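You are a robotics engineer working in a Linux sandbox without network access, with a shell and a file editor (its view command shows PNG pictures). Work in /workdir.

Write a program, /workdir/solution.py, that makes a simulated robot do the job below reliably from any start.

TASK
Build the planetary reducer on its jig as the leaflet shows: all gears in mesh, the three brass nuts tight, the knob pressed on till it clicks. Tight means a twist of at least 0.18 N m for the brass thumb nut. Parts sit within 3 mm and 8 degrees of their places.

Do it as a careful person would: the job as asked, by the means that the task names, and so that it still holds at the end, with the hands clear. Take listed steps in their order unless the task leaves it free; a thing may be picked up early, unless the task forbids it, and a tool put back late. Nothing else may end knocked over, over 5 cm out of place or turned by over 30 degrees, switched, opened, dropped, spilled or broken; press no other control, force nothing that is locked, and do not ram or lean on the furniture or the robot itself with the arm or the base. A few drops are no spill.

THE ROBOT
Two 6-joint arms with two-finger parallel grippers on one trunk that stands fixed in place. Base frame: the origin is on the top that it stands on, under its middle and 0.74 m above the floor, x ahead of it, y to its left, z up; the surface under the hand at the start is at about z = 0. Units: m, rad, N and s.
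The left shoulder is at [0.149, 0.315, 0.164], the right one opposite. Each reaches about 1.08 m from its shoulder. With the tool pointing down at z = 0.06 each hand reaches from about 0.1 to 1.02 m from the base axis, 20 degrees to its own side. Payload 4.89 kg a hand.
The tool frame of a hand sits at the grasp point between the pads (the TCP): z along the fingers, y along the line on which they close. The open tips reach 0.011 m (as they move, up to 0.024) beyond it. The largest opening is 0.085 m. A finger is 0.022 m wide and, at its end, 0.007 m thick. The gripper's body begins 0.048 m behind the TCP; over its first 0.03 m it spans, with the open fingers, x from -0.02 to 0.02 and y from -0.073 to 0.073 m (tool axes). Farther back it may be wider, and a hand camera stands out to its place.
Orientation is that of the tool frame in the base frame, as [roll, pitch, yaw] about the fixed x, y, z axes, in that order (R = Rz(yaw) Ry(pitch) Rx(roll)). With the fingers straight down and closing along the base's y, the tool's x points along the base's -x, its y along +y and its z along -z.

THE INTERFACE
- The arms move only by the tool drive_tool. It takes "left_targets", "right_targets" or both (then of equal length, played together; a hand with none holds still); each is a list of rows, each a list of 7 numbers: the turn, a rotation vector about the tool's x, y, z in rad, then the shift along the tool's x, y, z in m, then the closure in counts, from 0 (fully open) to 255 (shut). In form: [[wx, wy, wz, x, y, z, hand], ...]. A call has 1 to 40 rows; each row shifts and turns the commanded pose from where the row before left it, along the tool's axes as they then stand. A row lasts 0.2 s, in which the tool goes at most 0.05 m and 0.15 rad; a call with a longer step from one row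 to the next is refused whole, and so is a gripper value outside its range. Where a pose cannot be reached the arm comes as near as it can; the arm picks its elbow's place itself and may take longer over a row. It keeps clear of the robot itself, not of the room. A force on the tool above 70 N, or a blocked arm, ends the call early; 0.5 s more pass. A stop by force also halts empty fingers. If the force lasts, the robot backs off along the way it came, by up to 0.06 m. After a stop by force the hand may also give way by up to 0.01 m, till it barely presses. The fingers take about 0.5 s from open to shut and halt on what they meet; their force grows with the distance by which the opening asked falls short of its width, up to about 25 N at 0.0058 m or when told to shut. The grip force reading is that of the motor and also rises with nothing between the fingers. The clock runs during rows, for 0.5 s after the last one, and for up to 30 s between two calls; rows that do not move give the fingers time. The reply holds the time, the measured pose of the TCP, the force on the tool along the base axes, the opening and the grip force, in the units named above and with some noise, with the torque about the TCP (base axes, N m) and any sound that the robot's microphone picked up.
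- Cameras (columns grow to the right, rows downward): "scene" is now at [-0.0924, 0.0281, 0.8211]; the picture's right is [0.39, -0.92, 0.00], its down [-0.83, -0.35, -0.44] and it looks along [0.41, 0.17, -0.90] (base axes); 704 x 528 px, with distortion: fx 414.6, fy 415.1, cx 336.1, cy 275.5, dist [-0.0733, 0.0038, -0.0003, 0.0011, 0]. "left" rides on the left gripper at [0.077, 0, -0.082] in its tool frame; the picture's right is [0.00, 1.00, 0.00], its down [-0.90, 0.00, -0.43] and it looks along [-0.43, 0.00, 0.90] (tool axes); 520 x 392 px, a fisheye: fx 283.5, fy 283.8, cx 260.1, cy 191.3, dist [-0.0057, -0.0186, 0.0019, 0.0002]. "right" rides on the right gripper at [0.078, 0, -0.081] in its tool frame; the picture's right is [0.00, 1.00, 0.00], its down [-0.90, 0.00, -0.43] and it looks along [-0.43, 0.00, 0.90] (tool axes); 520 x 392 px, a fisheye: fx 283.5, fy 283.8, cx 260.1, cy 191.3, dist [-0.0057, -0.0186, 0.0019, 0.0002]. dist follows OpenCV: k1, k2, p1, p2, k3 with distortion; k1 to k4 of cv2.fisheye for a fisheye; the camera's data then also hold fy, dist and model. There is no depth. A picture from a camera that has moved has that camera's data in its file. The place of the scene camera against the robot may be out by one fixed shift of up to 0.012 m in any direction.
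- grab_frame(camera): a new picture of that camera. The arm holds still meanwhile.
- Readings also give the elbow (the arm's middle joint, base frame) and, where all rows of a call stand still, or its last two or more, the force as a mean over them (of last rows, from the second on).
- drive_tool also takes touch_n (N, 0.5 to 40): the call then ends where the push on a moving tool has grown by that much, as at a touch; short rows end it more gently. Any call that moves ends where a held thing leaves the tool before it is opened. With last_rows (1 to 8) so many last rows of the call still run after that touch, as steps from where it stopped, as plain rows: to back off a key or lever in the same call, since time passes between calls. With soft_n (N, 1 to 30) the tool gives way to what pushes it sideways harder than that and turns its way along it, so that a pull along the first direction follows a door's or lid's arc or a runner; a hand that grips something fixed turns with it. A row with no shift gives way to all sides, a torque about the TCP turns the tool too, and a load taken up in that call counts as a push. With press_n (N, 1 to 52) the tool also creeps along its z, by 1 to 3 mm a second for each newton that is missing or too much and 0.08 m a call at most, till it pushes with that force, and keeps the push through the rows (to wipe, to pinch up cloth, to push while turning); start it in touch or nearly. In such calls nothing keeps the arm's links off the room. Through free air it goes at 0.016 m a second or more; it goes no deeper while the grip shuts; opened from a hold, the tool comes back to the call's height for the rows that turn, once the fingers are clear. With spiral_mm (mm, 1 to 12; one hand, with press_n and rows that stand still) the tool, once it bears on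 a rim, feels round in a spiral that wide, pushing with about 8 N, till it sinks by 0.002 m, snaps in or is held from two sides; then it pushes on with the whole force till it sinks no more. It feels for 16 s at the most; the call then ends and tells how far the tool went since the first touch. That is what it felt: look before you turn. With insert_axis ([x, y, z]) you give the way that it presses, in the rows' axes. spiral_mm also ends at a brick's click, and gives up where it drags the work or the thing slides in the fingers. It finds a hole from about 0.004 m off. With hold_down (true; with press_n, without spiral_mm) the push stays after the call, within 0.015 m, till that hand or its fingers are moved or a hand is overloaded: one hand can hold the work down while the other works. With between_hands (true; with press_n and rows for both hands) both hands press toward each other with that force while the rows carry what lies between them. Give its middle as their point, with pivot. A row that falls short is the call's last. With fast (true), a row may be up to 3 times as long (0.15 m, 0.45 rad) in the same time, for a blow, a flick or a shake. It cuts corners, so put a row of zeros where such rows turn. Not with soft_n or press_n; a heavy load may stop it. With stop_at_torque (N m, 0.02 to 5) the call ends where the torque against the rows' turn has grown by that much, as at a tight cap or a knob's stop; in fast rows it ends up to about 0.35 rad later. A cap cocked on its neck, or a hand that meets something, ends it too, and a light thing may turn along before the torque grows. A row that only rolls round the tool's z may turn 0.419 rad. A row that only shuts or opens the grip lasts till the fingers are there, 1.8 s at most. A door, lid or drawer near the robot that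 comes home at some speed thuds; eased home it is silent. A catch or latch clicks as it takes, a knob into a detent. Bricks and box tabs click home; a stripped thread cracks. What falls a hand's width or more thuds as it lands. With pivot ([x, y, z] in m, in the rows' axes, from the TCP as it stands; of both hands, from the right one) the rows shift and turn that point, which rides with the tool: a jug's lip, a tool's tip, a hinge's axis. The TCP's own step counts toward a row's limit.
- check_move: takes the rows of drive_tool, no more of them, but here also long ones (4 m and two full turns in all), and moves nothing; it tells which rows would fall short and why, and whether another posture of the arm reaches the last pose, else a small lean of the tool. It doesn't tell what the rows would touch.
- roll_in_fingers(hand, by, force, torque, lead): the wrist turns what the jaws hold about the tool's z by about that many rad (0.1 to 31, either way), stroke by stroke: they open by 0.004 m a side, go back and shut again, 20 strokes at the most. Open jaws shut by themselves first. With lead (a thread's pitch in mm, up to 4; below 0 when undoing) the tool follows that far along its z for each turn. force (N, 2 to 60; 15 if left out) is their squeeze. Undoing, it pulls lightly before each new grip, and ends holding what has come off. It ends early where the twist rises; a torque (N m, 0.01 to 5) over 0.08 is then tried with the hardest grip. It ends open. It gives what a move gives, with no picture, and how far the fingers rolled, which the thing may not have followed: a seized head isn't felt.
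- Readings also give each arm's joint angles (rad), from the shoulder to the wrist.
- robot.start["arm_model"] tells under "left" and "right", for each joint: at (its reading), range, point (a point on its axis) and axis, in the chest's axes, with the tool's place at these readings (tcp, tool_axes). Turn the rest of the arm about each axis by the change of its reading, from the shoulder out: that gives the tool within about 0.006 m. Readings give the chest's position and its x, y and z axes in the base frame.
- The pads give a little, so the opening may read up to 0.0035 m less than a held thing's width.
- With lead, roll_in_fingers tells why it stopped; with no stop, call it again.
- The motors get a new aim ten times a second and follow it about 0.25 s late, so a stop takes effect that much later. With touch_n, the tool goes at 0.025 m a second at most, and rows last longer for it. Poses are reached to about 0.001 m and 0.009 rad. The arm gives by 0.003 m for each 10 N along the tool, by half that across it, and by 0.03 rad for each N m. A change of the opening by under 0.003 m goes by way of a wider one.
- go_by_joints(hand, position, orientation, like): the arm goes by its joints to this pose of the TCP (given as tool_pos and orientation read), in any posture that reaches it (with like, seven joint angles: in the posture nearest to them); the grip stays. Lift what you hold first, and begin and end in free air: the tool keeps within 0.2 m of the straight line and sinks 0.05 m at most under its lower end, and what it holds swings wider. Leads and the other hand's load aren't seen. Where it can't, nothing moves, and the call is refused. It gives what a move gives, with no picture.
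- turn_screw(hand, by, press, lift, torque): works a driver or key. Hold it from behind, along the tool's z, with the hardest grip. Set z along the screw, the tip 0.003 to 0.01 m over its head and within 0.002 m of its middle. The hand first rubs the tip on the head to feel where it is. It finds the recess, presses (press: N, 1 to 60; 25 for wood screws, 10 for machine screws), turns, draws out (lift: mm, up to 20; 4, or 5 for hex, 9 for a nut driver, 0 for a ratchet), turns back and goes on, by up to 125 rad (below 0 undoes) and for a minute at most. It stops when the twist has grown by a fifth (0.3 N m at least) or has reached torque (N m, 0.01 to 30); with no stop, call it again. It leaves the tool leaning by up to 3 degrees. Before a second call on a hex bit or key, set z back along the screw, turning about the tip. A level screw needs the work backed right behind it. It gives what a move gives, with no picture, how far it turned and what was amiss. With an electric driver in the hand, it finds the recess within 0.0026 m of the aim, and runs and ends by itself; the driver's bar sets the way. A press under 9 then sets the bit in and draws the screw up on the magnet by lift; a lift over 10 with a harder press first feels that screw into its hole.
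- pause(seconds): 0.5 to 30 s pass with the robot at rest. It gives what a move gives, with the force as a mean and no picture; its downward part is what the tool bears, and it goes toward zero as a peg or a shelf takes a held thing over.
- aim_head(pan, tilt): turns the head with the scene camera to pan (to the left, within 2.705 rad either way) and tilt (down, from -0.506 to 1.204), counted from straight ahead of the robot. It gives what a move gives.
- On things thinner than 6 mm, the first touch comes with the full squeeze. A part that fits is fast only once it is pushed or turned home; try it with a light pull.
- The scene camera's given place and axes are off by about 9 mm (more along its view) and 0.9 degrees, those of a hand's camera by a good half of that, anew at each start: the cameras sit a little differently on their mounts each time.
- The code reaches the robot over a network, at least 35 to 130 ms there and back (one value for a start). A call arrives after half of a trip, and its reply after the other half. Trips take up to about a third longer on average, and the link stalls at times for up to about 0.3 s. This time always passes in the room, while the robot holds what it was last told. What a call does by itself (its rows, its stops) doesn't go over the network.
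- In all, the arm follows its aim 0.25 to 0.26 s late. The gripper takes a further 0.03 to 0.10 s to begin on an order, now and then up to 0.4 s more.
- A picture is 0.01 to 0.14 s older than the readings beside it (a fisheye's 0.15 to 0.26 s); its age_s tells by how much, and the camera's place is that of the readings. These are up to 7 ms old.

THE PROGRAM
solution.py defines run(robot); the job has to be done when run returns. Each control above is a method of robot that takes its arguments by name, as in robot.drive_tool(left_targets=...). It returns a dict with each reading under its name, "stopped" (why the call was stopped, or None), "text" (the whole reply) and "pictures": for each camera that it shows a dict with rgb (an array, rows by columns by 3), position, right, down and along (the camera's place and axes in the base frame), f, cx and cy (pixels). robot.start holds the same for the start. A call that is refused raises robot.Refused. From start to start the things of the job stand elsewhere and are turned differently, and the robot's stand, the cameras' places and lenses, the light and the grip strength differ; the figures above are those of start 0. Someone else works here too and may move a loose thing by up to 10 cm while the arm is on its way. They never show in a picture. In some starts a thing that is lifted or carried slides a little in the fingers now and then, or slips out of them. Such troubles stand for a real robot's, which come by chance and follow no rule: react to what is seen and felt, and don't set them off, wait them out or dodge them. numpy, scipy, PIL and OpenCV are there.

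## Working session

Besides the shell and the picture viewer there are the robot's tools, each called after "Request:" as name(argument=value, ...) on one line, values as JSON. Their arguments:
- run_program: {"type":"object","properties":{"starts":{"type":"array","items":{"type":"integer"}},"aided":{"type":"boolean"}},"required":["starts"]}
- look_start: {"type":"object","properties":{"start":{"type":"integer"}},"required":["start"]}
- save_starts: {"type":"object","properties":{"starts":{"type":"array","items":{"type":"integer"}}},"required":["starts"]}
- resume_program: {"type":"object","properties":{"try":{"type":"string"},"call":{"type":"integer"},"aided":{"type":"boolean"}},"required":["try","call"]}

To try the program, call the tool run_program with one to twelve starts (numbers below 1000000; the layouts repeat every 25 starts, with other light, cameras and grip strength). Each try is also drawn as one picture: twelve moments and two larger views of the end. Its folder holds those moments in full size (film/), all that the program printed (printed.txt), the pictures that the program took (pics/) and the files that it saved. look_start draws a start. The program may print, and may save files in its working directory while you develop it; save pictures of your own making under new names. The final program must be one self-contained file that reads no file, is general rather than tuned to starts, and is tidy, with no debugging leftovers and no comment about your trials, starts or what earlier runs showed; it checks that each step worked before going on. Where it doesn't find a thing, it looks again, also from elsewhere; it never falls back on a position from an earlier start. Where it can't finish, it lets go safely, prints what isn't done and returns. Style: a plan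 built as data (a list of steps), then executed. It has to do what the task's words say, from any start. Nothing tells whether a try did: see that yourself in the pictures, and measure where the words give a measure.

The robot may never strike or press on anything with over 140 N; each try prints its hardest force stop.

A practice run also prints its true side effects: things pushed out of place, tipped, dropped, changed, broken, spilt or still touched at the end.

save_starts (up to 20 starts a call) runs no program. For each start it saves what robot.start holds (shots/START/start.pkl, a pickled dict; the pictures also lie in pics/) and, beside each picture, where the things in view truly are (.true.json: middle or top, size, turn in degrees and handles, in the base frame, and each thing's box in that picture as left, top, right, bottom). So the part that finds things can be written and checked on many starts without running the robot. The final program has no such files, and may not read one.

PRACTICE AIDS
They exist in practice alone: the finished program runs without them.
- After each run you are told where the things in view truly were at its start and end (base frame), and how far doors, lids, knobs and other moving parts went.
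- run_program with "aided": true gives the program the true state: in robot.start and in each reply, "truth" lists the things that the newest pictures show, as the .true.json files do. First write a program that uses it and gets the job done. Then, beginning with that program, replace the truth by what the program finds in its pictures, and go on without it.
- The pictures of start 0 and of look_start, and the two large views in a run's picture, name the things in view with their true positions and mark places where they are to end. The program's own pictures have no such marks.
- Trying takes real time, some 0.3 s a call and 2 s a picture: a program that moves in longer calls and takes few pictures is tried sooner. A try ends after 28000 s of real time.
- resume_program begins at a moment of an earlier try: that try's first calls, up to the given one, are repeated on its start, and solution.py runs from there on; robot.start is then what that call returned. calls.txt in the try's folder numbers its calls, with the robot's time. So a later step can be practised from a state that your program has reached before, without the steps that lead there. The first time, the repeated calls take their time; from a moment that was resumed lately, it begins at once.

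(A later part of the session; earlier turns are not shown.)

View /workdir/v/a.png

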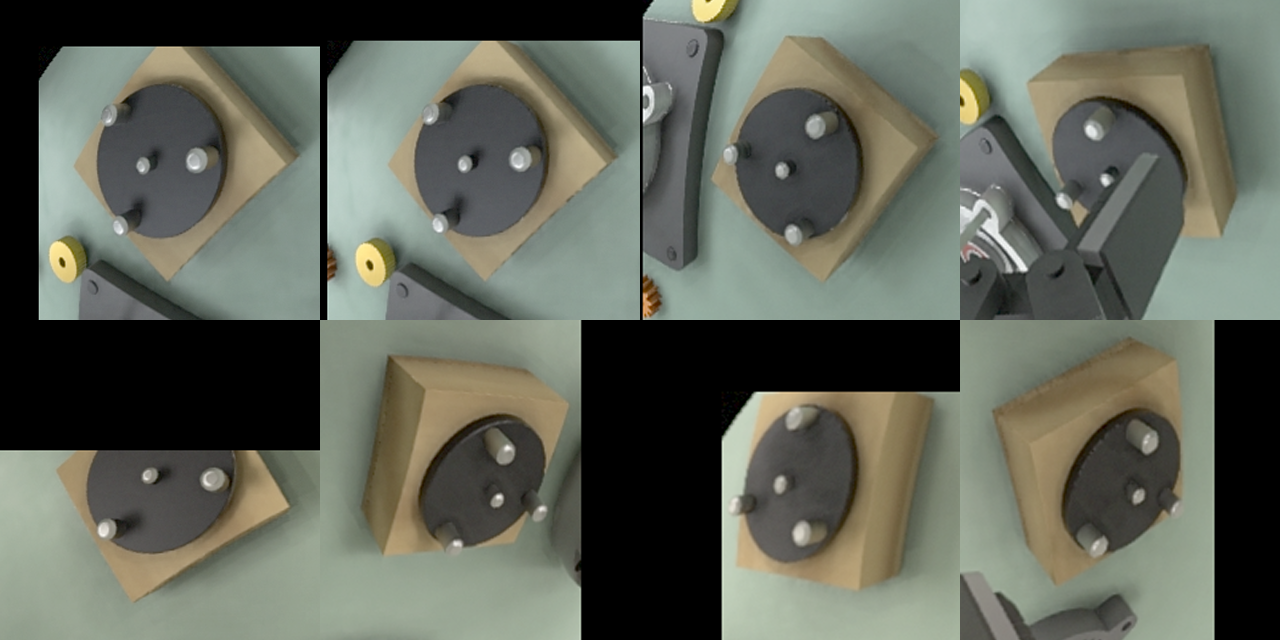

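```bash
cd /workdir; cat dev/src/7_handle.py
```

```text
# ---------------------------------------------------------------- taking parts up

@dataclass
class Grip:
    """How a kind is held: between the heights tip and top, where it has this width.

    clear is the opening to come with.  The fingers' middle is radius from the part's axis,
    at one of the spots round it, with the tool turned from there by one of the yaws (both in degrees).
    """
    tip: float
    top: float
    width: float
    clear: float
    radius: float = 0.0
    spots: tuple = (0,)
    yaws: tuple = tuple(range(0, 120, 15))

    def poses(self, lean):
        """In the part's frame, the tool's axes at the middle of the gripped side; lean is about the tool's y."""
        return [Pose(self.radius * heading(spot) + (self.tip + self.top) / 2 * UP, pointing_down(spot + yaw, lean))
                for third in THIRDS for spot in np.radians(self.spots) + third for yaw in np.radians(self.yaws)]

    def bite(self, lean, slide, depth):
        """How much of the gripped side is well on the pads, with its middle slide from theirs and depth from their end."""
        along = np.linspace(-0.5, 0.5, 21) * (self.top - self.tip)
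        on_pad = (np.abs(slide + along * np.sin(lean)) < 0.0105) & (depth + along * np.cos(lean) > 0.0012)
        return on_pad.mean() * (self.top - self.tip)


GRIPS = {
    "housing": Grip(0.007, 0.017, 0.0087, 0.019, 0.0397, (40, 60, 80), (-90, 90)),
    "ring": Grip(0.009, 0.019, 0.0109, 0.021, 0.0386, (45, 55, 65, 75), (-90, 90)),
    "cover": Grip(0.0008, 0.008, 0.0188, 0.030, 0.056, (0,), (0, 180)),
    "bearing": Grip(0.0065, 0.013, 0.032, 0.042),
    "output carrier": Grip(0.0222, 0.0272, 0.0584, 0.068),
    "middle carrier": Grip(0.014, 0.019, 0.0584, 0.068),
    "planet": Grip(0.007, 0.012, 0.026, 0.036, yaws=(15, 45, 75, 105)),
    "sun": Grip(0.0145, 0.023, 0.010, 0.020),
    "nut": Grip(0.007, 0.0153, 0.0256, 0.036),
    "knob": Grip(0.004, 0.0155, 0.0298, 0.040),
}
# For moving a part that lies awkwardly: by an ear, by a pin, by the teeth or with less room.
SPARE_GRIPS = {
    "housing": Grip(0.0008, 0.010, 0.0188, 0.030, 0.056, (0,), (0, 180)),
    "ring": Grip(0.009, 0.019, 0.0188, 0.030, 0.056, (0,), (0, 180)),
    "bearing": Grip(0.0065, 0.013, 0.032, 0.038),
    "output carrier": Grip(0.0282, 0.037, 0.0078, 0.018, PIN_RADIUS, (0,), (-30, 0, 30, 150, 180, 210)),
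    "middle carrier": Grip(0.020, 0.0288, 0.0078, 0.018, PIN_RADIUS, (0,), (-30, 0, 30, 150, 180, 210)),
    "planet": Grip(0.0065, 0.012, 0.026, 0.031, yaws=tuple(range(0, 120, 10))),
    "sun": Grip(0.004, 0.012, 0.026, 0.036),
}
Hold = namedtuple("Hold", "merit grip pose")
HOVER, LIFT = 0.045, 0.03
LEANS = [0.0] + [side * lean for lean in (0.25, 0.5, 0.8, 1.1, 1.4, 1.8, 2.25, 2.7) for side in (1, -1)]
IN_FINGERS = np.array([0.001, 0.001, 0.0002, 0.004, 0.004, 0.05])
SLID = np.array([0.0005, 0.0005, 0.001, 0.01, 0.01, 0.03])
ASKEW = np.array([0.004, 0.004, 0.004, 0.08, 0.08, 0.2])


def filled(shape, pose):
    """Balls that fill a shape at this pose."""
    cells = np.unique(np.round(shape.rims[:, :3] / 0.008), axis=0) * 0.008
    return np.column_stack([pose.apply(cells), np.full(len(cells), 0.005)])


def backed(tool, by):
    """The tool pose drawn back along its fingers."""
    return tool.shifted(-by * tool.R[:, 2])


def fitted(part, grip, lean):
    """Yields the tool poses, in the part's frame, that keep the hand off the bench and the part, each with a cost.

    A slanting hand may slide aside, so that its fingertips' lower corners take the part.
    """
    deepest = 0.003 if lean else (grip.top - grip.tip) / 2
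    for side in grip.poses(lean):
        slope = (part.pose @ side).R[2]
        if abs(slope[1]) > 0.4 or slope[2] > -0.6:
            continue
        for slide in np.sign(slope[0]) * np.array([0, 0.004, 0.007, 0.0095] if abs(slope[0]) > 0.2 else [0]):
            for depth in np.arange(deepest, -0.001, -0.001):
                pose, bite = side @ Pose.level(slide, 0, depth - tip_reach(grip.width)), grip.bite(lean, slide, depth)
                if bite < 0.0025 or headroom(hand_at(part.pose @ pose, grip.width)) < 0.0003:
                    continue
                hand = hand_at(pose, grip.width + 0.003)
                if not (lean or slide) or (SHAPES[part.kind].gaps(hand[:, :3]) > hand[:, 3] - 0.0005).all():
                    yield pose, 0.008 * abs(slope[1]) + 0.15 * abs(slide) + max(0.0, 0.0035 - bite)
                    break


def laid_down(kind, held, width):
    """The pose on the bench of a part so held: upright, or as nearly as the hand can lean.

    Where that would not even stand it on its edge, it stays upside down.
    """
    fingers = held.R[2]
    slant, toward = np.arccos(np.clip(-fingers[2], -1, 1)), np.arctan2(fingers[1], fingers[0])
    for tilt in [max(0.0, slant - most) for most in (1.15, 0.85, 0.7, 0.55, 0.25) if slant - most < 1.75]:
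        pose = resting(SHAPES[kind], np.zeros(3), tipped(tilt, toward))
        if headroom(hand_at(pose @ held.inverse(), width)) > -0.003:
            return pose
    return resting(SHAPES[kind], np.zeros(3), tipped(np.pi if slant > 2.2 else slant, toward))


def roominess(room):
    return min(room.around, 0.008) + 0.25 * min(room.own, 0.016)


def nearest_alike(pose, period, other):
    """The pose turned about its own axis, by whole periods or freely, to be nearest to the other."""
    turn = (pose.inverse() @ other).yaw
    return pose @ Pose.level(0, 0, 0, period * np.round(turn / period) if period else turn)


class Handler(Scout):
    """Takes parts up and sets them down.

    held is the pose of the part in the frame of the holder's tool.  astray is where a part left the
    fingers that is not yet accounted for.  failed lists the grasps tried since the last good one.
    """

    def __init__(self, robot):
        super().__init__(robot)
        self.kind = self.grip = self.held = self.holder = self.astray = None
        self.failed = []

    def holds(self, arm, part, grip, lean=0.0):
        """The holds by which the arm can take the part, the best first."""
        found = []
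        for pose, cost in fitted(part, grip, lean):
            grasp = part.pose @ pose
            room = arm.room_for([backed(grasp, HOVER), grasp, grasp.shifted(LIFT * UP)], grip.clear, part, -0.002)
            if room:
                turn = abs(wrap(grasp.yaw - arm.aim.yaw))
                failures = sum(norm(tried.p - grasp.p) < 0.01 and np.abs(tried.R - grasp.R).max() < 0.2
                               for tried in self.failed)
                found.append(Hold(roominess(room) - cost - 0.0005 * turn - 0.003 * failures, grip, pose))
        return sorted(found, key=lambda hold: -hold.merit)

    def best_seat(self, arm, kind, held, seats):
        """Of seats that are alike to the part, the one with most room for the hand, as (merit, seat)."""
        found = [(-1, None)]
        for seat in seats:
            goal = seat @ held.inverse()
            poses = [goal.shifted((STUD_TOP + 0.03 - seat.p[2]) * UP), goal]
            room = arm.room_for(poses, GRIPS[kind].clear, self.bench.jig)
            if room:
                roll = abs(arm.chain.inverse(poses)[0, 5])
                found.append((roominess(room) - 0.0005 * roll, seat))
        return max(found, key=lambda option: option[0])

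    def pick(self, arm, part, hold):
        """Takes the part by this hold, after a last look, and lifts it."""
        _, grip, hold = hold
        grasp = part.pose @ hold
        self.failed.append(grasp)
        arm.set_opening(grip.clear)
        arm.go(backed(grasp, HOVER), [grasp], part)
        if not self.examine(part, arm.look()):
            raise Trouble(f"the {part.kind} has been moved")
        seen = nearest_alike(part.pose, SHAPES[part.kind].period, grasp @ hold.inverse())
        grasp = seen @ hold
        if not arm.room_for([grasp], grip.clear, part, -0.002):
            raise Trouble(f"the fingers have no room round the {part.kind}")
        arm.ask_guard([grasp, grasp.shifted(LIFT * UP)])
        over = SHAPES[part.kind].height - grip.tip + 0.002
        if arm.settle(backed(grasp, over), within=0.0015) and arm.settle(grasp, touch=4, within=0.0008):
            arm.set_opening(0)
        note("grip", part.kind, arm.width, (arm.at.inverse() @ seen).p * 1000, hold.inverse().p * 1000)  # DEV
        if arm.opening or abs(arm.width - grip.width + 0.0005) > 0.003:
            arm.set_opening(grip.clear)
            arm.settle(backed(grasp, HOVER), within=0.003)
            part.known = False
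            raise Trouble(f"the fingers missed the {part.kind}")
        self.kind, self.grip, self.held, self.holder = part.kind, grip, arm.at.inverse() @ seen, arm
        self.held.p[1] = hold.inverse().p[1]
        arm.cargo = filled(SHAPES[part.kind], self.held)
        self.bench.take_away(part)
        self.failed, self.astray = [], None
        self.draw_out(arm)
        arm.rest()
        return self.measure(arm)

    def measure(self, arm):
        """Looks how the part lies in the fingers; tells whether it is held well enough to be put in."""
        self.check_grip(arm)
        shape, view = SHAPES[self.kind], arm.look()
        expected = arm.at @ self.held
        found = fit([view], shape, expected, IN_FINGERS)
        slid = likeliest(fit([view], shape, expected.shifted(-drop * UP), SLID) for drop in np.arange(-0.004, 0.013, 0.002))
        if slid.support > found.support + 0.15:
            found = slid
        known = found.support > 0.6
        if not known:
            starts = [spins(shape, expected.shifted(-drop * UP), min(shape.period / 2, 0.2)) for drop in (0, 0.004, 0.008)]
            found = likeliest([found] + [fit([view], shape, search(view, shape, start, 0.008), ASKEW) for start in starts])
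            known = found.support > 0.6 and shape.radius > 0.025
        d = arm.at.inverse() @ found.pose; note("in hand", found.support, slid.support, known, (d.p - self.held.p) * 1000, np.degrees(Rotation.from_matrix(d.R @ self.held.R.T).as_rotvec()))  # DEV
        if known:
            self.held = arm.at.inverse() @ found.pose
            arm.cargo = filled(shape, self.held)
        tips = self.held.inverse().apply(tip_reach(arm.width) * UP)
        return known and tips[2] < self.grip.top - 0.0025

    def let_go(self, arm):
        arm.set_opening(self.grip.clear)
        arm.cargo, self.held, self.holder = arm.cargo[:0], None, None

    def free_spots(self, arm):
        """Yields poses on the bare bench at which the arm can set its part down and the right arm take it up."""
        points = np.column_stack([GRID[::8, ::8].reshape(-1, 3), np.zeros(GRID[::8, ::8, 0].size)])
        free = np.minimum(self.bench.gaps(points), ball_gaps(points, self.bench.feet) - 0.09) - SHAPES[self.kind].radius
        reach = norm(points[:, :2] - self.right.chain.base[:2])
        cost = 0.1 * norm(points[:, :3] - arm.at.p) - np.minimum(free, 0.04)
        usable = np.flatnonzero((free > 0.008) & (reach > 0.35) & (reach < 0.85) & (points[:, 0] > 0.12))
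        lying = laid_down(self.kind, self.held, self.grip.width)
        yaw = arm.at.yaw - (lying @ self.held.inverse()).yaw
        for point in points[sorted(usable, key=lambda index: cost[index])[:150]]:
            for turn in sorted(np.arange(-6, 6) * TAU / 12, key=abs):
                spot = Pose.level(*point[:2], 0, yaw + turn) @ lying
                poses = [(spot @ self.held.inverse()).shifted(rise * UP) for rise in (2 * HOVER, 0.003)]
                room = arm.room_for(poses + [backed(poses[1], HOVER)], self.grip.clear, self.bench.jig, least=0.006)
                if room and room.own > TRAVEL_GAP:
                    standing = Part(self.kind, Pose.level(*point[:2], 0, spot.yaw))
                    if sum(hold.merit > 0.006 for hold in self.holds(self.right, standing, GRIPS[self.kind])) > 1:
                        yield spot
                    break

    def set_down(self, arm):
        """Stands the held part on a free spot."""
        for spot in islice(self.free_spots(arm), 0, 20, 5):
            goal = spot @ self.held.inverse()
            try:
                arm.go(goal.shifted(HOVER * UP), [goal.shifted(0.003 * UP)], self.bench.jig)
                break
            except Blocked:
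                continue
        else:
            raise Trouble(f"there is no free spot for the {self.kind}")
        self.measure(arm)
        lying = resting(SHAPES[self.kind], Part(self.kind, spot).middle, goal.R @ self.held.R)
        goal = lying @ self.held.inverse()
        if arm.settle(goal.shifted(0.005 * UP), touch=4, within=0.0015):
            arm.move(goal.shifted(-0.008 * UP), step=0.001, touch_n=2.5, **STEADY)
        self.let_go(arm)
        arm.move(backed(arm.aim, HOVER), step=0.008, **STEADY)
        self.astray = None
        self.bench.note(Part(self.kind, Pose.level(*spot.p[:2], 0)))
        self.bench.update()

    def empty_hands(self):
        """After a trouble: sets down what the hands hold, and notes where they lost or left a part."""
        for arm in (self.left, self.right):
            if arm is self.holder:
                try:
                    self.draw_out(arm)
                    self.set_down(arm)
                except (Slipped, Stuck):
                    self.astray = (arm.at @ self.held).p
                    self.let_go(arm)
            elif arm.opening == 0:
                arm.set_opening(arm.width + 0.01)

    def seek(self, kind):
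        """The part that went astray, however it lies, or None."""
        bench = self.bench
        bench.sought = kind
        bench.parts = [part for part in bench.parts if bench.jig_gap(part.middle) > 0 and not part.stray and part.stands]
        self.tumbled |= {kind} - set(REVERSIBLE)
        before = [part.middle for part in bench.sure_parts()]
        for _ in range(2):
            self.look_round(self.astray)
            new = [part for part in bench.parts if kind in part.may_be and (part.stray or part.merit > SURE)
                   and all(norm(part.middle - place) > 0.012 for place in before)]
            note("astray", self.astray, [(np.round(part.middle[:2], 3).tolist(), round(part.merit, 2)) for part in new])  # DEV
            leads = sorted(new, key=lambda part: norm(part.middle - self.astray) - part.merit)[:2]
            if bench.jig_gap(self.astray) < 0.12:
                leads.insert(sum(part.merit > 0.6 for part in leads), None)
            for lead in leads:
                found = self.search_at(lead, kind) if lead else self.search_jig(kind)
                if found:
                    return found
        return self.search_out(kind, self.astray, 0.07)

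    def retrieve(self, kind, part=None, tries=2):
        """Stands this part, or else the one that went astray, on the bench again; tells whether that worked."""
        for _ in range(tries):
            try:
                self.empty_hands()
                if not part and self.astray is not None:
                    part = self.seek(kind)
                if part and not part.stands:
                    self.astray = part.middle
                    self.relay(part)
                self.astray = None
                return True
            except MISHAPS as trouble:
                print(f"{kind}: {trouble}")
                note("TROUBLE", trouble)  # DEV
                part = None
        return False

    def check_grip(self, arm):
        if arm.width < self.grip.width - 0.005:
            raise Slipped(f"the {self.kind} is no longer in the fingers")

    def draw_out(self, arm):
        """Lifts the held part straight up; over the jig, clear of the studs and stopping if it catches."""
        self.check_grip(arm)
        shape, part = SHAPES[self.kind], arm.at @ self.held
        bottom = part.p[2] + shape.underside(part.R)
        if self.bench.jig_gap(Part(self.kind, part).middle) > shape.radius:
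            if bottom < LIFT / 2:
                arm.rise(LIFT)
            return
        rise = max(STUD_TOP, self.bench.stack_top) + 0.015 - bottom
        if rise > 0 and arm.rise(rise, touch_n=14):
            raise Stuck(f"the {self.kind} is caught on the jig")

    def relay(self, part):
        """Moves a part that lies far off or awkwardly to a free spot, with whichever arm and lean can take it."""
        def worth(hold):
            tilt = laid_down(part.kind, hold.pose.inverse(), hold.grip.width).tilt
            return hold.merit - 0.004 * abs(lean) - 0.003 * tilt - 0.002 * (hold.grip is not GRIPS[part.kind])

        options, grips = [], [grips[part.kind] for grips in (GRIPS, SPARE_GRIPS) if part.kind in grips]
        for lean in LEANS:
            options += [(worth(hold), arm, hold) for grip in grips for arm in (self.right, self.left)
                        for hold in self.holds(arm, part, grip, lean)[:3]]
            if any(merit > 0.004 for merit, _, _ in options):
                break
        if not options:
            raise Trouble(f"neither hand can take the {part.kind}")
        merit, arm, hold = max(options, key=lambda option: option[0])
        note("relay", arm.name, merit, 180 - np.degrees(hold.pose.tilt), hold.grip.width)  # DEV
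        self.pick(arm, part, hold)
        self.set_down(arm)
```

```bash
cd /workdir; cat dev/src/5_arm.py
```

```text
# ---------------------------------------------------------------- moving an arm

ROBOT_GAP, TRAVEL_GAP = 0.003, 0.014  # the least gaps to the robot at a grasp, and to anything on the way
GUARD = 0.024  # the robot's own guard keeps this much room round a link
NOTCH = 0.001  # the arm comes to rest only at whole steps of this
GIVE = 0.0003  # m for each N along the tool
STEADY = {"soft_n": 20}  # yielding rows keep to their line more closely than plain ones
# The least gaps on the way (to the robot, to things, over the bench), and how steeply they open out from its ends.
ON_THE_WAY, OPENING_OUT = np.array([TRAVEL_GAP, TRAVEL_GAP, Bench.LOW_THING]), np.array([0.04, 0.4, 0.4])
Room = namedtuple("Room", "own around parked")
PARKED = [np.array([[pan, -0.2, 0.75, 0.55, TAU / 4, 0.0]]) for pan in (-0.4, 0.2, -1.0, -1.6, -2.2, -2.8)]


class Arm:
    """One arm: aim is the commanded pose of its TCP, at the measured one."""

    def __init__(self, robot, name):
        self.robot, self.name = robot, name
        self.chain = Chain(robot.start["arm_model"][name])
        self.other = self.bench = None
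        self.mount, self.bias = np.zeros(6), np.zeros(3)
        self.opening = OPEN
        self.cargo, self.clicked = np.zeros((0, 4)), False
        self.read(robot.start)
        self.aim = self.at

    def read(self, reply):
        def value(key):
            return np.array(reply[f"{self.name}_{key}"], float)

        self.at = Pose(value("tool_pos") + self.bias, Rotation.from_euler("xyz", value("orientation")).as_matrix())
        self.q = np.delete(value("joint angles"), 2)[None]
        self.force, self.torque = value("wrist_force"), value("wrist_torque")
        self.width = float(value("grip_width"))
        self.listen(reply)

    def listen(self, reply):
        self.said = reply["text"]
        sounds = self.said.partition("heard")[2].partition("\n")[0]
        self.clicked |= "snap" in sounds or "click" in sounds

    def balls(self, q=None):
        return np.concatenate(self.chain.balls(self.q if q is None else q, self.width), 1)[0]

    def rows(self, poses):
        closure = float(np.clip(255 * (1 - self.opening / OPEN), 0, 255))
        steps = [before.inverse() @ after for before, after in zip([self.aim] + poses, poses)]
        return [[*Rotation.from_matrix(s.R).as_rotvec().tolist(), *s.p.tolist(), closure] for s in steps]

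    def play(self, poses, **options):
        """Drives through the poses, one a row; tells whether a touch or a twist ended it."""
        while poses:
            batch, poses = poses[:40], poses[40:]
            try:
                reply = self.robot.drive_tool(**{f"{self.name}_targets": self.rows(batch)}, **options)
            except self.robot.Refused as refusal:
                raise Blocked(f"a move was refused: {refusal}") from refusal
            self.read(reply)
            stop = reply["stopped"]
            self.aim, short = batch[-1], norm(self.at.p - batch[-1].p) > 0.012
            if stop or options or short:
                self.take_bearings()
            if stop and "left the tool" in stop and len(self.cargo):
                raise Slipped("the part slipped out of the fingers")
            if stop and "left the tool" in stop and options:  # bare fingertips came off what they pressed on
                poses = line(self.aim, batch[-1], 0.004) + poses
                continue
            if stop and "as much as was asked" not in stop:
                self.aim = self.at
                raise Blocked(stop)
            if stop:
                return True
            if short and not options or "would meet" in self.said:
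                raise Blocked("the arm fell short of its aim")
        return False

    def take_bearings(self):
        """Counts on from the measured place; the commanded axes stay while they agree with the measured."""
        turn = Rotation.from_matrix(self.aim.R.T @ self.at.R).magnitude()
        self.aim = Pose(self.at.p, self.aim.R if turn < 0.012 else self.at.R)

    def move(self, *goals, step=0.03, rest=0, **options):
        """Straight from goal to goal; rest adds rows that stand still."""
        poses = []
        for goal in goals:
            poses += line(poses[-1] if poses else self.aim, goal, step)
        return self.play(poses + poses[-1:] * rest, **options)

    def rest(self, rows=2, **options):
        return self.play([self.aim] * rows, **options)

    def settle(self, goal, point=np.zeros(3), touch=6, within=0.62 * NOTCH):
        """Closes in on the goal by the readings, till this point of the tool is where the goal puts it.

        Tells whether it got there without a touch.
        """
        self.take_bearings()
        off = goal.apply(point) - goal.R @ point - self.at.p
        for _ in range(3):
            end = Pose(self.at.p + np.round(off / NOTCH) * NOTCH, goal.R)
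            if self.move(end, step=0.004, rest=1, touch_n=touch, **STEADY):
                return False
            off = goal.apply(point) - self.at.apply(point)
            if np.abs(off).max() < within:
                break
        return norm(off) < 0.003

    def press(self, force, floor):
        """Creeps along the fingers with this force till the TCP stops or is down to the floor."""
        for _ in range(12):
            before = self.at.p[2]
            self.rest(int(np.clip((before - floor) / (0.0004 * force), 3, 20)), press_n=force)
            if self.at.p[2] < floor or self.at.p[2] > before - 0.0004:
                return

    def set_opening(self, width):
        self.opening = width
        self.rest(1)

    def rise(self, by, **options):
        self.take_bearings()
        return self.move(self.aim.shifted(by * UP), step=0.008, **STEADY, **options)

    def look(self):
        reply = self.robot.grab_frame(camera=self.name)
        self.listen(reply)
        balls = np.vstack([self.balls(), self.other.balls(), MAST])
        return View(reply["pictures"][self.name], self.mount, self.at, balls)

    def agree_with(self, views):
        """Finds the level shift between the tool's readings and the camera's place, from views of several yaws."""
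        rows = np.vstack([np.hstack([view.tool.R, np.eye(3)[:, :2]]) for view in views] + [0.05 * np.eye(5)[3:]])
        offsets = np.concatenate([view.given.p - view.tool.p for view in views] + [np.zeros(2)])
        shift = np.append(np.linalg.lstsq(rows, offsets, rcond=None)[0][3:], 0)
        self.bias, self.at, self.aim = self.bias + shift, self.at.shifted(shift), self.aim.shifted(shift)

    def viewpoint(self, target, yaw, lean, distance, below_middle=0.0):
        """The pose from which the camera sees the target at this distance."""
        axes = pointing_down(yaw, lean)
        pitch = CAMERA_PITCH + below_middle
        sight = np.array([-np.sin(pitch), 0, np.cos(pitch)])
        return Pose(target - axes @ (distance * sight + CAMERA_IN_TOOL), axes)

    def gaps(self, q, width=None, other_q=None, ignore=None):
        """For each row of q, the least gaps to the robot itself, to the things around and over the bench."""
        other_q = self.other.q if other_q is None else other_q
        inner, outer, wrist, hand = self.chain.balls(q, self.width if width is None else width)
        cargo = self.chain.carried(q, self.cargo[:len(self.cargo) * (ignore is None)])
        moving = np.concatenate([inner[:, 8:], outer, wrist, hand, cargo], 1)
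        guarded = np.concatenate([self.chain.carried(q, GUARDED_HAND), cargo - [0, 0, 0, 0.018]], 1)
        ahead = np.concatenate([outer[:, 14:], wrist, guarded], 1)
        links = np.concatenate([inner[:, 8:], outer[:, :14], ahead], 1)
        fences = np.vstack([self.other.chain.fence(other_q)[0], MAST_FENCE])
        own = [ball_gaps(ahead, self.chain.fence(q)), ball_gaps(links, fences), ball_gaps(guarded, outer[:, :14]) - GUARD,
               ball_gaps(links, self.other.balls(other_q)[17:]) - GUARD, ball_gaps(moving, MAST) - 0.004]
        return np.column_stack([np.concatenate(own, 1).min(1), self.bench.gaps(moving, ignore).min(1), headroom(moving)])

    def route(self, goal, other_q=None, winding=True):
        """The legs of a clear joint path to the goal, or None."""
        def clear_rows(path):
            q = (path[:-1, None] + np.diff(path, axis=0)[:, None] * np.array([[1], [2], [3]]) / 3).reshape(-1, 6)
            aside = norm((self.chain.forward(q)[0][:, None] - places)[..., :2])
            least = np.minimum(ON_THE_WAY, (at_ends + aside[..., None] * OPENING_OUT).min(1))
            clear = (self.gaps(q, other_q=other_q) > least).all(1) & self.chain.admits(q)
            return np.logical_and.accumulate(clear)[2::3].sum()

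        last = self.chain.inverse([goal], margin=0.02)
        if last is None:
            return None
        ends = np.vstack([self.q, last])
        places, at_ends = self.chain.forward(ends)[0], self.gaps(ends, other_q=other_q) - 0.003
        at_ends[1] = np.maximum(at_ends[1], 0)
        if not clear_rows(ends[[1, 1]]):
            return None
        legs = self.chain.plain_way(*ends, clear_rows)
        if winding and not legs: note("winding")  # DEV
        return self.chain.winding_way(*ends, clear_rows) if winding and not legs else legs

    def follow(self, legs, rest=0):
        """Drives along a route; the row that two legs share squares the corner between them."""
        if not legs:
            raise Blocked(f"the {self.name} arm has no clear way")
        q = np.vstack(legs)[1:]
        poses = self.chain.poses(q)
        if self.gaps(q)[:, 0].min() < 0.012:
            self.ask_guard(poses[::-1 - len(poses) // 40][::-1])
        self.play(poses + poses[-1:] * rest)

    def ask_guard(self, poses):
        """Makes sure that the robot's own guard lets the arm through these poses."""
        try:
            verdict = self.robot.check_move(**{f"{self.name}_targets": self.rows(poses)})["text"]
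        except self.robot.Refused:
            return
        if "would meet" in verdict:
            raise Blocked(f"the {self.name} arm would come too near to the robot")

    def parking_places(self):
        """Upright postures that are clear of the room; where it stands now comes first."""
        around = self.gaps(np.vstack(PARKED))[:, 1]
        return [self.q] + [q for q, gap in zip(PARKED, around) if gap > 0.03]

    def rooms(self, poses, width=None, ignore=None, least=0.0, enough=np.inf):
        """The gaps at these poses for each posture of the other arm that leaves room, the best first."""
        q, rooms = self.chain.inverse(poses), []
        for parked in self.other.parking_places() if q is not None else []:
            own, around, height = self.gaps(q, width, parked, ignore).min(0)
            if around < least or height < -0.002:
                break
            if own > ROBOT_GAP:
                rooms.append(Room(own, around, parked))
            if own > enough:
                break
        return sorted(rooms, key=lambda room: -round(min(room.own, 0.03) / 0.006))

    def room_for(self, poses, width=None, ignore=None, least=0.0):
        """The best Room at these poses, or None."""
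        return next(iter(self.rooms(poses, width, ignore, least, enough=0.03)), None)

    def park(self, q=PARKED[0]):
        if np.abs(q - self.q).max() > 0.05:
            self.follow(self.route(self.chain.poses(q)[0]))

    def can_see(self, pose, sights=np.zeros((0, 3))):
        """Whether there is room for the hand at this pose and the robot then leaves the sights in view."""
        room = self.room_for([pose], least=TRAVEL_GAP)
        if not room or room.own < TRAVEL_GAP:
            return False
        body = np.vstack([self.balls(self.chain.inverse([pose])), self.other.balls(room.parked), MAST])
        return np.sum(~in_sight(pose.apply(CAMERA_IN_TOOL), sights, body, 0.02)) <= 0.2 * len(sights)

    def look_from(self, pose):
        """A picture from this pose, or None if the arm cannot get there."""
        try:
            self.go(pose)
        except Blocked as trouble:
            note("no look", trouble)  # DEV
            return None
        return self.look()

    def go(self, goal, then=(), ignore=None):
        """Travels to the goal, with the other arm out of the way of it and of the poses to follow."""
        rooms = self.rooms([goal, *then], ignore=ignore, least=-1)
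        for room, winding in [(room, False) for room in rooms[:4]] + [(room, True) for room in rooms[:2]]:
            legs = self.route(goal, room.parked, winding)
            if not legs:
                continue
            try:
                self.other.park(room.parked)
            except Blocked:
                self.park()
                self.other.park(room.parked)
                legs = self.route(goal)
            self.follow(legs, rest=3)
            return
        raise Blocked(f"the {self.name} arm has no clear way to {np.round(goal.p, 3)}")
```

```bash
cd /workdir; cat dev/src/8_build.py
```

```text
# ---------------------------------------------------------------- building

@dataclass
class Step:
    """One part of the leaflet: where it goes and how.

    on names what places it round the jig's axis; number counts the stud or pin.
    seat is the height of its underside when home, entry that at which it first meets the stack.
    The fingers push it to within short of home; finish names what is done then.
    """
    kind: str
    on: str
    seat: float
    entry: float
    number: int = 0
    push: float = 3.0
    finish: str = "release"
    short: float = 0.0012


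PLAN = [
    Step("housing", "studs", 0.014, STUD_TOP),
    Step("bearing", "axis", 0.018, 0.0245, push=8),
    Step("output carrier", "axis", 0.0098, 0.0315, push=8),
    Step("ring", "studs", 0.031, STUD_TOP),
    *[Step("planet", "pin", 0.0372, 0.050, number, 6, "push_home", 0.0075) for number in range(3)],
    Step("middle carrier", "planets", 0.0372, 0.0492, push=6),
    Step("ring", "studs", 0.050, STUD_TOP),
    *[Step("planet", "pin", 0.0562, 0.069, number, 6, "push_home", 0.0075) for number in range(3)],
    Step("sun", "planets", 0.0562, 0.0682, push=6),
    Step("cover", "studs", 0.069, 0.0895, push=2),
    *[Step("nut", "stud", 0.077, STUD_TOP, number, 4, "screw_down", 0.0088) for number in range(3)],
    Step("knob", "axis", 0.0792, 0.0895, push=6, finish="click_on", short=0.006),
]
NUT_TORQUES = (0.27, 0.27, 0.27, 0.27, 0.22)  # N m; 0.18 counts as tight, and the last is for fingers that slide
NUT_PITCH = 1.0  # mm
SEATED = 0.0018
ON_STACK = np.array([0.001, 0.001, 0.0002, 0.004, 0.004, 0.1])
CENTRED = ("housing", "bearing", "output carrier", "middle carrier", "sun")


def offsets(twists):
    """Small (x, y, twist) offsets from a seat, in notches and degrees, the nearest first."""
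    trials = [(x, y, twist) for x in range(-2, 3) for y in range(-2, 3) for twist in twists]
    return sorted(trials, key=lambda trial: np.hypot(np.hypot(*trial[:2]), trial[2] / 12))[1:]


NUDGES, TWISTS = offsets([0])[:12], offsets([0, 4, -4, 8, -8, 12, -12, 16])[:32]


class Builder(Handler):
    """Carries out the steps.  upset says that something may have knocked the stack's gears round."""

    def __init__(self, robot):
        super().__init__(robot)
        self.to_do, self.upset = list(PLAN), False

    def topmost(self, kind):
        """The index in the stack of the last part of this kind."""
        return max(index for index, (other, _) in enumerate(self.bench.stack) if kind in other)

    def carrier_turn(self):
        """How far the topmost carrier's pins are turned from the studs."""
        return wrap(self.bench.stack[self.topmost("carrier")][1].yaw - self.bench.jig.yaw, TAU / 3)

    def seats(self, step):
        """All poses in which the part is home."""
        middle, yaw = self.bench.jig.p, self.bench.jig.yaw
        if step.on == "stud":
            middle = middle + STUD_RADIUS * heading(yaw + THIRDS[step.number])
        elif step.on != "studs":
            middle = np.mean([pose.p for kind, pose in self.bench.stack if kind in CENTRED][-3:], axis=0)
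        if step.on == "pin":
            middle = middle + PIN_RADIUS * heading(yaw + THIRDS[step.number] + self.carrier_turn())
            yaw += TOOTH / 2 - 2 * self.carrier_turn()
        elif step.on == "planets":
            planets = [pose for _, pose in self.bench.stack[-3:]]
            middle = np.mean([middle] + [planet.p for planet in planets], axis=0)
            teeth = [2 * np.arctan2(*(planet.p - middle)[1::-1]) - planet.yaw + TOOTH / 2 - yaw for planet in planets]
            yaw += np.angle(np.exp(1j * np.array(teeth) * TAU / TOOTH).sum()) * TOOTH / TAU
        period = SHAPES[step.kind].period or TAU / 12
        return [Pose.level(*middle[:2], step.seat, yaw + turn) for turn in np.arange(0, TAU - 0.01, period)]

    def fetch(self, step):
        """Takes a part for this step into the right hand, by a hold that suits its seat."""
        for _ in range(5):
            part, best_merit, best = self.find(step.kind), 0.0, None
            for hold in self.holds(self.right, part, GRIPS[step.kind]) if part.pose.tilt < 0.1 else []:
                if hold.merit > best_merit + 0.0005:
                    merit = min(hold.merit, self.best_seat(self.right, step.kind, hold.pose.inverse(), self.seats(step))[0])
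                    if merit > best_merit:
                        best_merit, best = merit, hold
            note("hold merit", best_merit)  # DEV
            if best:
                if self.pick(self.right, part, best):
                    return
                self.set_down(self.right)
            else:
                self.relay(part)
        raise Trouble(f"no hold on the {step.kind} suits its seat")

    def present(self, step):
        """Brings the part over its seat and measures it there; returns the seat."""
        arm = self.right
        _, seat = self.best_seat(arm, step.kind, self.held, self.seats(step))
        if not seat:
            raise Trouble(f"the hand has no room at the seat of the {step.kind}")
        over = seat.at_height(max(STUD_TOP, self.bench.stack_top) + 0.02)
        arm.go(over @ self.held.inverse(), [seat @ self.held.inverse()], self.bench.jig)
        if not self.measure(arm):
            raise Trouble(f"the {step.kind} has slid in the fingers")
        return seat

    def height(self):
        """Of the held part's underside."""
        return (self.right.at @ self.held).p[2]

    def sink(self, force, floor):
        """Lets the part sink under a light push till it stops or its underside is down to the floor."""
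        self.right.press(force, floor + self.right.at.p[2] - self.height())
        note("pressed", self.height() * 1000, self.right.force)  # DEV

    def feel_for(self, seat, trials, force):
        """Tries small (x, y, twist) offsets from the seat under a light push; returns the one that lets the part on."""
        arm, top = self.right, self.height()
        for x, y, twist in trials:
            trial = seat.shifted([x * NOTCH, y * NOTCH, 0]).spun(np.radians(twist))
            goal = trial.at_height(self.height()) @ self.held.inverse()
            goal.p[:] = arm.aim.p + np.round((goal.p - arm.aim.p) / NOTCH) * NOTCH * [1, 1, 0]
            arm.play(line(arm.aim, goal, turn=0.06) + [goal] * 2, press_n=force)
            note("felt", x, y, twist, self.height() * 1000, arm.force, arm.torque)  # DEV
            if self.height() < top - 0.001:
                return trial
        return None

    def insert(self, step, seat):
        """Lowers the part till it is as far in as the fingers can take it; returns its seat as felt, or None."""
        arm = self.right
        arm.settle(seat.at_height(step.entry + 0.002) @ self.held.inverse(), self.held.p)
        note("aimed", ((arm.at @ self.held).p - seat.p) * 1000, np.degrees(wrap((arm.at @ self.held).yaw - seat.yaw)))  # DEV
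        for _ in range(4):
            self.check_grip(arm)
            self.sink(min(step.push, 3), step.seat - 0.003)
            if self.height() > step.seat + step.short and step.push > 3:
                self.sink(step.push, step.seat - 0.003)
            self.check_grip(arm)
            if self.height() > step.seat + step.short:
                self.measure(arm)
            if self.height() < step.seat - 0.002:
                return None
            if self.height() < step.seat + step.short:
                note("in", ((arm.at @ self.held).p - seat.p) * 1000, np.degrees(wrap((arm.at @ self.held).yaw - seat.yaw)))  # DEV
                return seat
            seat = self.feel_for(seat, TWISTS if step.on in ("pin", "planets") else NUDGES, min(step.push, 4))
            if not seat:
                break
        return None

    def put_in(self, step):
        """Fetches a part and puts it in, measuring it anew if it does not go; returns its seat."""
        if step.on == "planets" or step.on == "pin" and self.upset:
            self.review_gears(step)
        self.fetch(step)
        self.right.clicked = False
        for _ in range(2):
            seat = self.insert(step, self.present(step))
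            if seat:
                return seat
            self.draw_out(self.right)
        raise Trouble(f"the {step.kind} does not go in")

    def look_at_seat(self, step, yaw=None):
        target = self.seats(step)[0].at_height(step.entry).p
        return self.look_at(target, SHAPES[step.kind].radius, 0.17, [self.right], yaw, self.bench.jig)[1]

    def review(self, view, index, trials, span):
        """The pose of a part of the stack as the picture shows it, near one of the trials; else the pose it had."""
        kind, pose = self.bench.stack[index]
        found = refit(view, kind, trials, span, ON_STACK, [thing for thing in self.bench.built() if thing[1] is not pose])
        note("review", kind, found.support, (found.pose.p - pose.p) * 1000, np.degrees(wrap(found.pose.yaw - pose.yaw, SHAPES[kind].period)))  # DEV
        return Pose.level(*found.pose.p[:2], pose.p[2], found.pose.yaw) if found.support > RECOGNISED else pose

    def review_carrier(self, view):
        """Looks how far the topmost carrier has turned, by its last planet or else by its pins."""
        def rolled(index, turn):
            kind, pose = stack[index]
            return pose.spun(turn, axis).spun(-3 * turn * (kind == "planet"))

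        stack, first = self.bench.stack, self.topmost("carrier")
        axis, gears = stack[first][1].p, [index for index in range(first, len(stack)) if stack[index][0] != "ring"]
        kind, was = stack[gears[-1]]
        now = self.review(view, gears[-1], [rolled(gears[-1], turn) for turn in np.linspace(-1, 1, 61)], 0.001)
        turn = now.yaw - was.yaw if kind != "planet" else np.angle(complex(*(now.p - axis)[:2]) / complex(*(was.p - axis)[:2]))
        note("carrier rolled", np.degrees(wrap(turn)))  # DEV
        for index in gears if abs(wrap(turn)) > 0.04 else []:
            stack[index] = stack[index][0], rolled(index, wrap(turn))

    def review_gears(self, step):
        """Looks how the gears stand that this one is to mesh with, for they turn easily."""
        stack, view = self.bench.stack, self.look_at_seat(step)
        self.review_carrier(view)
        self.upset = False
        for index in (-3, -2, -1) if step.on == "planets" else ():
            stack[index] = "planet", self.review(view, index, spins(SHAPES["planet"], stack[index][1]), 0.003)
        note("sun seat", (self.seats(step)[0].p - self.bench.jig.p) * 1000, np.degrees([self.seats(step)[0].yaw - self.bench.jig.yaw, wrap(4 * self.carrier_turn(), TOOTH)]))  # DEV

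    def fallen_in(self, step):
        """The seat of a part that has dropped into its place, or toward it; None if it is not there."""
        shape, seat, view = SHAPES[step.kind], self.seats(step)[0], self.look_at_seat(step)
        fits = [self.fit_on_stack(view, step.kind, seat.at_height(z)) for z in np.arange(step.seat, step.entry + 0.003, 0.003)]
        note("fallen in", np.array([f.support for f in fits]))  # DEV
        found = likeliest(fits)
        if found.support < RECOGNISED:
            return None
        hold = Pose((shape.height + tip_reach(0)) * UP + self.probe(step), pointing_down(TAU / 6 + TAU / 4))
        _, seat = self.best_seat(self.right, step.kind, hold.inverse(), self.seats(step))
        if not seat:
            return None
        self.right.set_opening(0)
        self.right.go(seat.at_height(max(STUD_TOP, found.pose.p[2]) + 0.01) @ hold, ignore=self.bench.jig)
        return seat if self.feel_top(step, seat, 3, found.pose.p[2] - step.seat) > -0.003 else None

    def probe(self, step):
        """Where on the part, in its frame, the fingertips press: between two ears, or in the middle."""
        return 0.039 * heading(TAU / 6) * (step.on == "studs")

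    def feel_top(self, step, seat, force, above):
        """Presses the shut fingertips on a part that stands about so far above its seat; returns how far it does."""
        arm, probe = self.right, self.probe(step)
        home = step.seat + SHAPES[step.kind].top_near(probe) + tip_reach(0)
        place = seat.apply(probe) + (step.on == "pin") * (self.bench.jig.p - seat.p) / 8
        if arm.opening:
            arm.rise(home + above + 0.005 - arm.at.p[2])
            arm.set_opening(0)
        arm.settle(Pose(place, arm.aim.R).at_height(home + above + 0.002), within=0.001)
        arm.press(force, home - 0.004)
        above = arm.at.p[2] - home
        note("top", above * 1000, arm.force)  # DEV
        arm.rise(0.002 + GIVE * force)
        return above

    def release(self, step, seat):
        if self.holder:
            self.let_go(self.right)
        else:
            self.push_home(step, seat)

    def loosen_hold(self, step):
        """Lets go of the part, if it is held; returns how far above its seat it may stand."""
        if not self.holder:
            return step.short
        above = self.height() - step.seat
        self.let_go(self.right)
        return above

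    def push_home(self, step, seat):
        """Lets the part slide on and presses it with the fingertips, as they cannot follow a planet into its ring."""
        above = self.loosen_hold(step)
        for force in (5, 10, 20):
            above = self.feel_top(step, seat, force, above)
            if above < 0.001:
                break
        if abs(above) > SEATED:
            raise Trouble(f"the {step.kind} stands {1000 * above:.1f} mm from its seat")

    def roll(self, by, **options):
        """Turns the nut between the fingers; tells whether the twist rose to the torque asked for."""
        arm = self.right
        arm.read(arm.robot.roll_in_fingers(hand=arm.name, by=by, lead=float(np.sign(by)) * NUT_PITCH, **options))
        arm.aim, arm.opening = arm.at, arm.width
        note("rolled", arm.at.p[2] * 1000)  # DEV
        return "rose to the torque" in arm.said

    def screw_down(self, step, seat):
        """Runs the nut down till it takes the torque, and feels whether it is then on the cover."""
        arm, grip = self.right, GRIPS[step.kind]
        home = Pose(seat.p + (grip.tip + tip_reach(grip.width)) * UP, arm.aim.R)
        above, tight = step.short, False
        for _ in range(4):
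            if not self.holder:
                above = self.feel_top(step, seat, 3, above)
                if tight and abs(above) < SEATED:
                    return
                if above < -SEATED:
                    break
                arm.set_opening(grip.clear)
                arm.settle(Pose(home.p + above * UP, arm.aim.R))
            arm.cargo, self.held, self.holder = arm.cargo[:0], None, None
            if tight:
                self.roll(-3.0)
            for torque in NUT_TORQUES:
                tight = self.roll(31.0, torque=torque)
                if tight or arm.at.p[2] < home.p[2] - 0.002:
                    break
            above = step.short
        raise Trouble("the nut does not screw down tight")

    def click_on(self, step, seat):
        """Presses ever harder till the click is heard, and feels whether the knob is then all the way down."""
        arm = self.right
        if self.holder:
            self.sink(10, step.seat - 0.003)
        above = self.loosen_hold(step)
        for force in (5, 20, 40):
            above = self.feel_top(step, seat, force, above)
            if arm.clicked and abs(above) < SEATED:
                return
        raise Trouble("the knob does not click home")

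    def fit_on_stack(self, view, kind, pose):
        try:
            return fit([view], SHAPES[kind], pose, ON_STACK, self.bench.built())
        except Trouble:
            return Fit(pose, 0.0)

    def check(self, step, seat):
        """Looks at the part just put in and adds it to the stack."""
        arm = self.right
        arm.rise(max(0.135, step.seat + 0.075) - arm.at.p[2])
        arm.set_opening(GRIPS[step.kind].clear)
        result = self.fit_on_stack(arm.look(), step.kind, seat)
        if result.support < RECOGNISED:
            note("weak check", result.support)  # DEV
            result = likeliest([result, self.fit_on_stack(self.look_at_seat(step, arm.aim.yaw), step.kind, seat)])
        if result.support < RECOGNISED - 0.1:
            raise Trouble(f"the {step.kind} is not seen in its place")
        note("check", result.support, (result.pose.p - seat.p) * 1000, np.degrees([result.pose.tilt, wrap(result.pose.yaw - seat.yaw)]))  # DEV
        pose = Pose.level(*result.pose.p[:2], step.seat, result.pose.yaw)
        if step.kind == "planet":
            index = self.topmost("carrier")
            turn = -wrap(pose.yaw - self.bench.jig.yaw - TOOTH / 2 + 2 * self.carrier_turn(), TOOTH) / 2
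            self.bench.stack[index] = self.bench.stack[index][0], self.bench.stack[index][1].spun(turn)
            note("carrier turn", np.degrees(self.carrier_turn()))  # DEV
        self.bench.stack.append((step.kind, pose))

    def take_up(self, step, may_press):
        """After a trouble: returns the seat if the part is out of the hand and in its place; else clears it away."""
        self.empty_hands()
        if self.astray is None:
            return None
        self.upset = True
        seat = may_press and self.bench.jig_gap(self.astray) < 0.03 and self.fallen_in(step)
        if seat or self.retrieve(step.kind):
            return seat
        left_in_ring = not self.holder and self.astray is not None and norm((self.astray - self.bench.jig.p)[:2]) < 0.03
        if left_in_ring and step.kind in ("planet", "sun"):
            raise Trapped(f"the {step.kind} is trapped in the ring")
        raise Trouble(f"the {step.kind} is not back on the bench")

    def carry_out(self, step):
        """Does one step, and after a trouble takes it up again from what is then seen."""
        presses = 0
        for attempt in range(10):
            try:
                seat = attempt and self.take_up(step, may_press=presses < 2)
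                presses = presses + 1 if seat else 0
                seat = seat or self.put_in(step)
                self.astray = seat.p
                getattr(self, step.finish)(step, seat)
                self.check(step, seat)
                self.astray = None
                return
            except (Missing, Trapped):
                raise
            except MISHAPS as trouble:
                print(f"{step.kind}: {trouble}")
                note("TROUBLE", trouble, "" if isinstance(trouble, Trouble) else traceback.format_exc())  # DEV
        raise Trouble(f"the {step.kind} could not be put in")

    def take_apart(self):
        """Frees a trapped gear: the ring round it, then the gear, then that ring's planets go back to the bench."""
        def take_off(index):
            part = Part(*stack.pop(index), known=True)
            self.bench.confirm(part)
            return self.retrieve(part.kind, part, tries=6)

        stack, ring = self.bench.stack, self.topmost("ring")
        kind, place, self.to_do = self.to_do[0].kind, self.astray, PLAN[ring:]
        if take_off(ring):
            self.astray = place
            if self.retrieve(kind, tries=6) and all(take_off(-1) for _ in stack[ring:]):
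                return
        raise Trouble("the stage could not be taken apart")

    def build(self):
        """Goes through the plan, and back to the last ring if a gear gets trapped in it."""
        for _ in range(5):
            try:
                while self.to_do:
                    k = len(PLAN) - len(self.to_do); checkpoint((self, k), k); note("STEP", k, self.to_do[0].kind)  # DEV
                    self.carry_out(self.to_do[0])
                    self.to_do.pop(0)
                return
            except Trapped as trouble:
                print(f"Taking the last stage apart: {trouble}.")
                note("TROUBLE apart")  # DEV
                self.take_apart()
        raise Trouble("gears keep getting trapped")

    def stand_clear(self):
        """Sets down what is held and takes the hands away from the work."""
        try:
            self.empty_hands()
        except Trouble:
            if self.holder:
                self.holder.move(self.holder.aim.at_height(0), step=0.004, touch_n=3, **STEADY)
                self.let_go(self.holder)
        for arm in (self.right, self.left):
            try:
                arm.park()
            except Blocked:
                arm.rise(0.05)


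def run(robot):
    robot = begin(robot)  # DEV
    builder = Builder(robot)
    if STATE: builder = resumed(); builder.survey = lambda: None  # DEV
    try:
        builder.survey()
        builder.__dict__.pop("survey", None)  # DEV
        builder.build()
        print("The reducer is built.")
        dev_end(builder)  # DEV
    except (*MISHAPS, robot.Refused) as trouble:
        note("GAVE UP", trouble, traceback.format_exc())  # DEV
        print(f"Stopped: {trouble}.  Not done: {', '.join(step.kind for step in builder.to_do)}.")
    try:
        builder.stand_clear()
    except MISHAPS as trouble:
        print(f"The hands could not be taken clear: {trouble}.")
```

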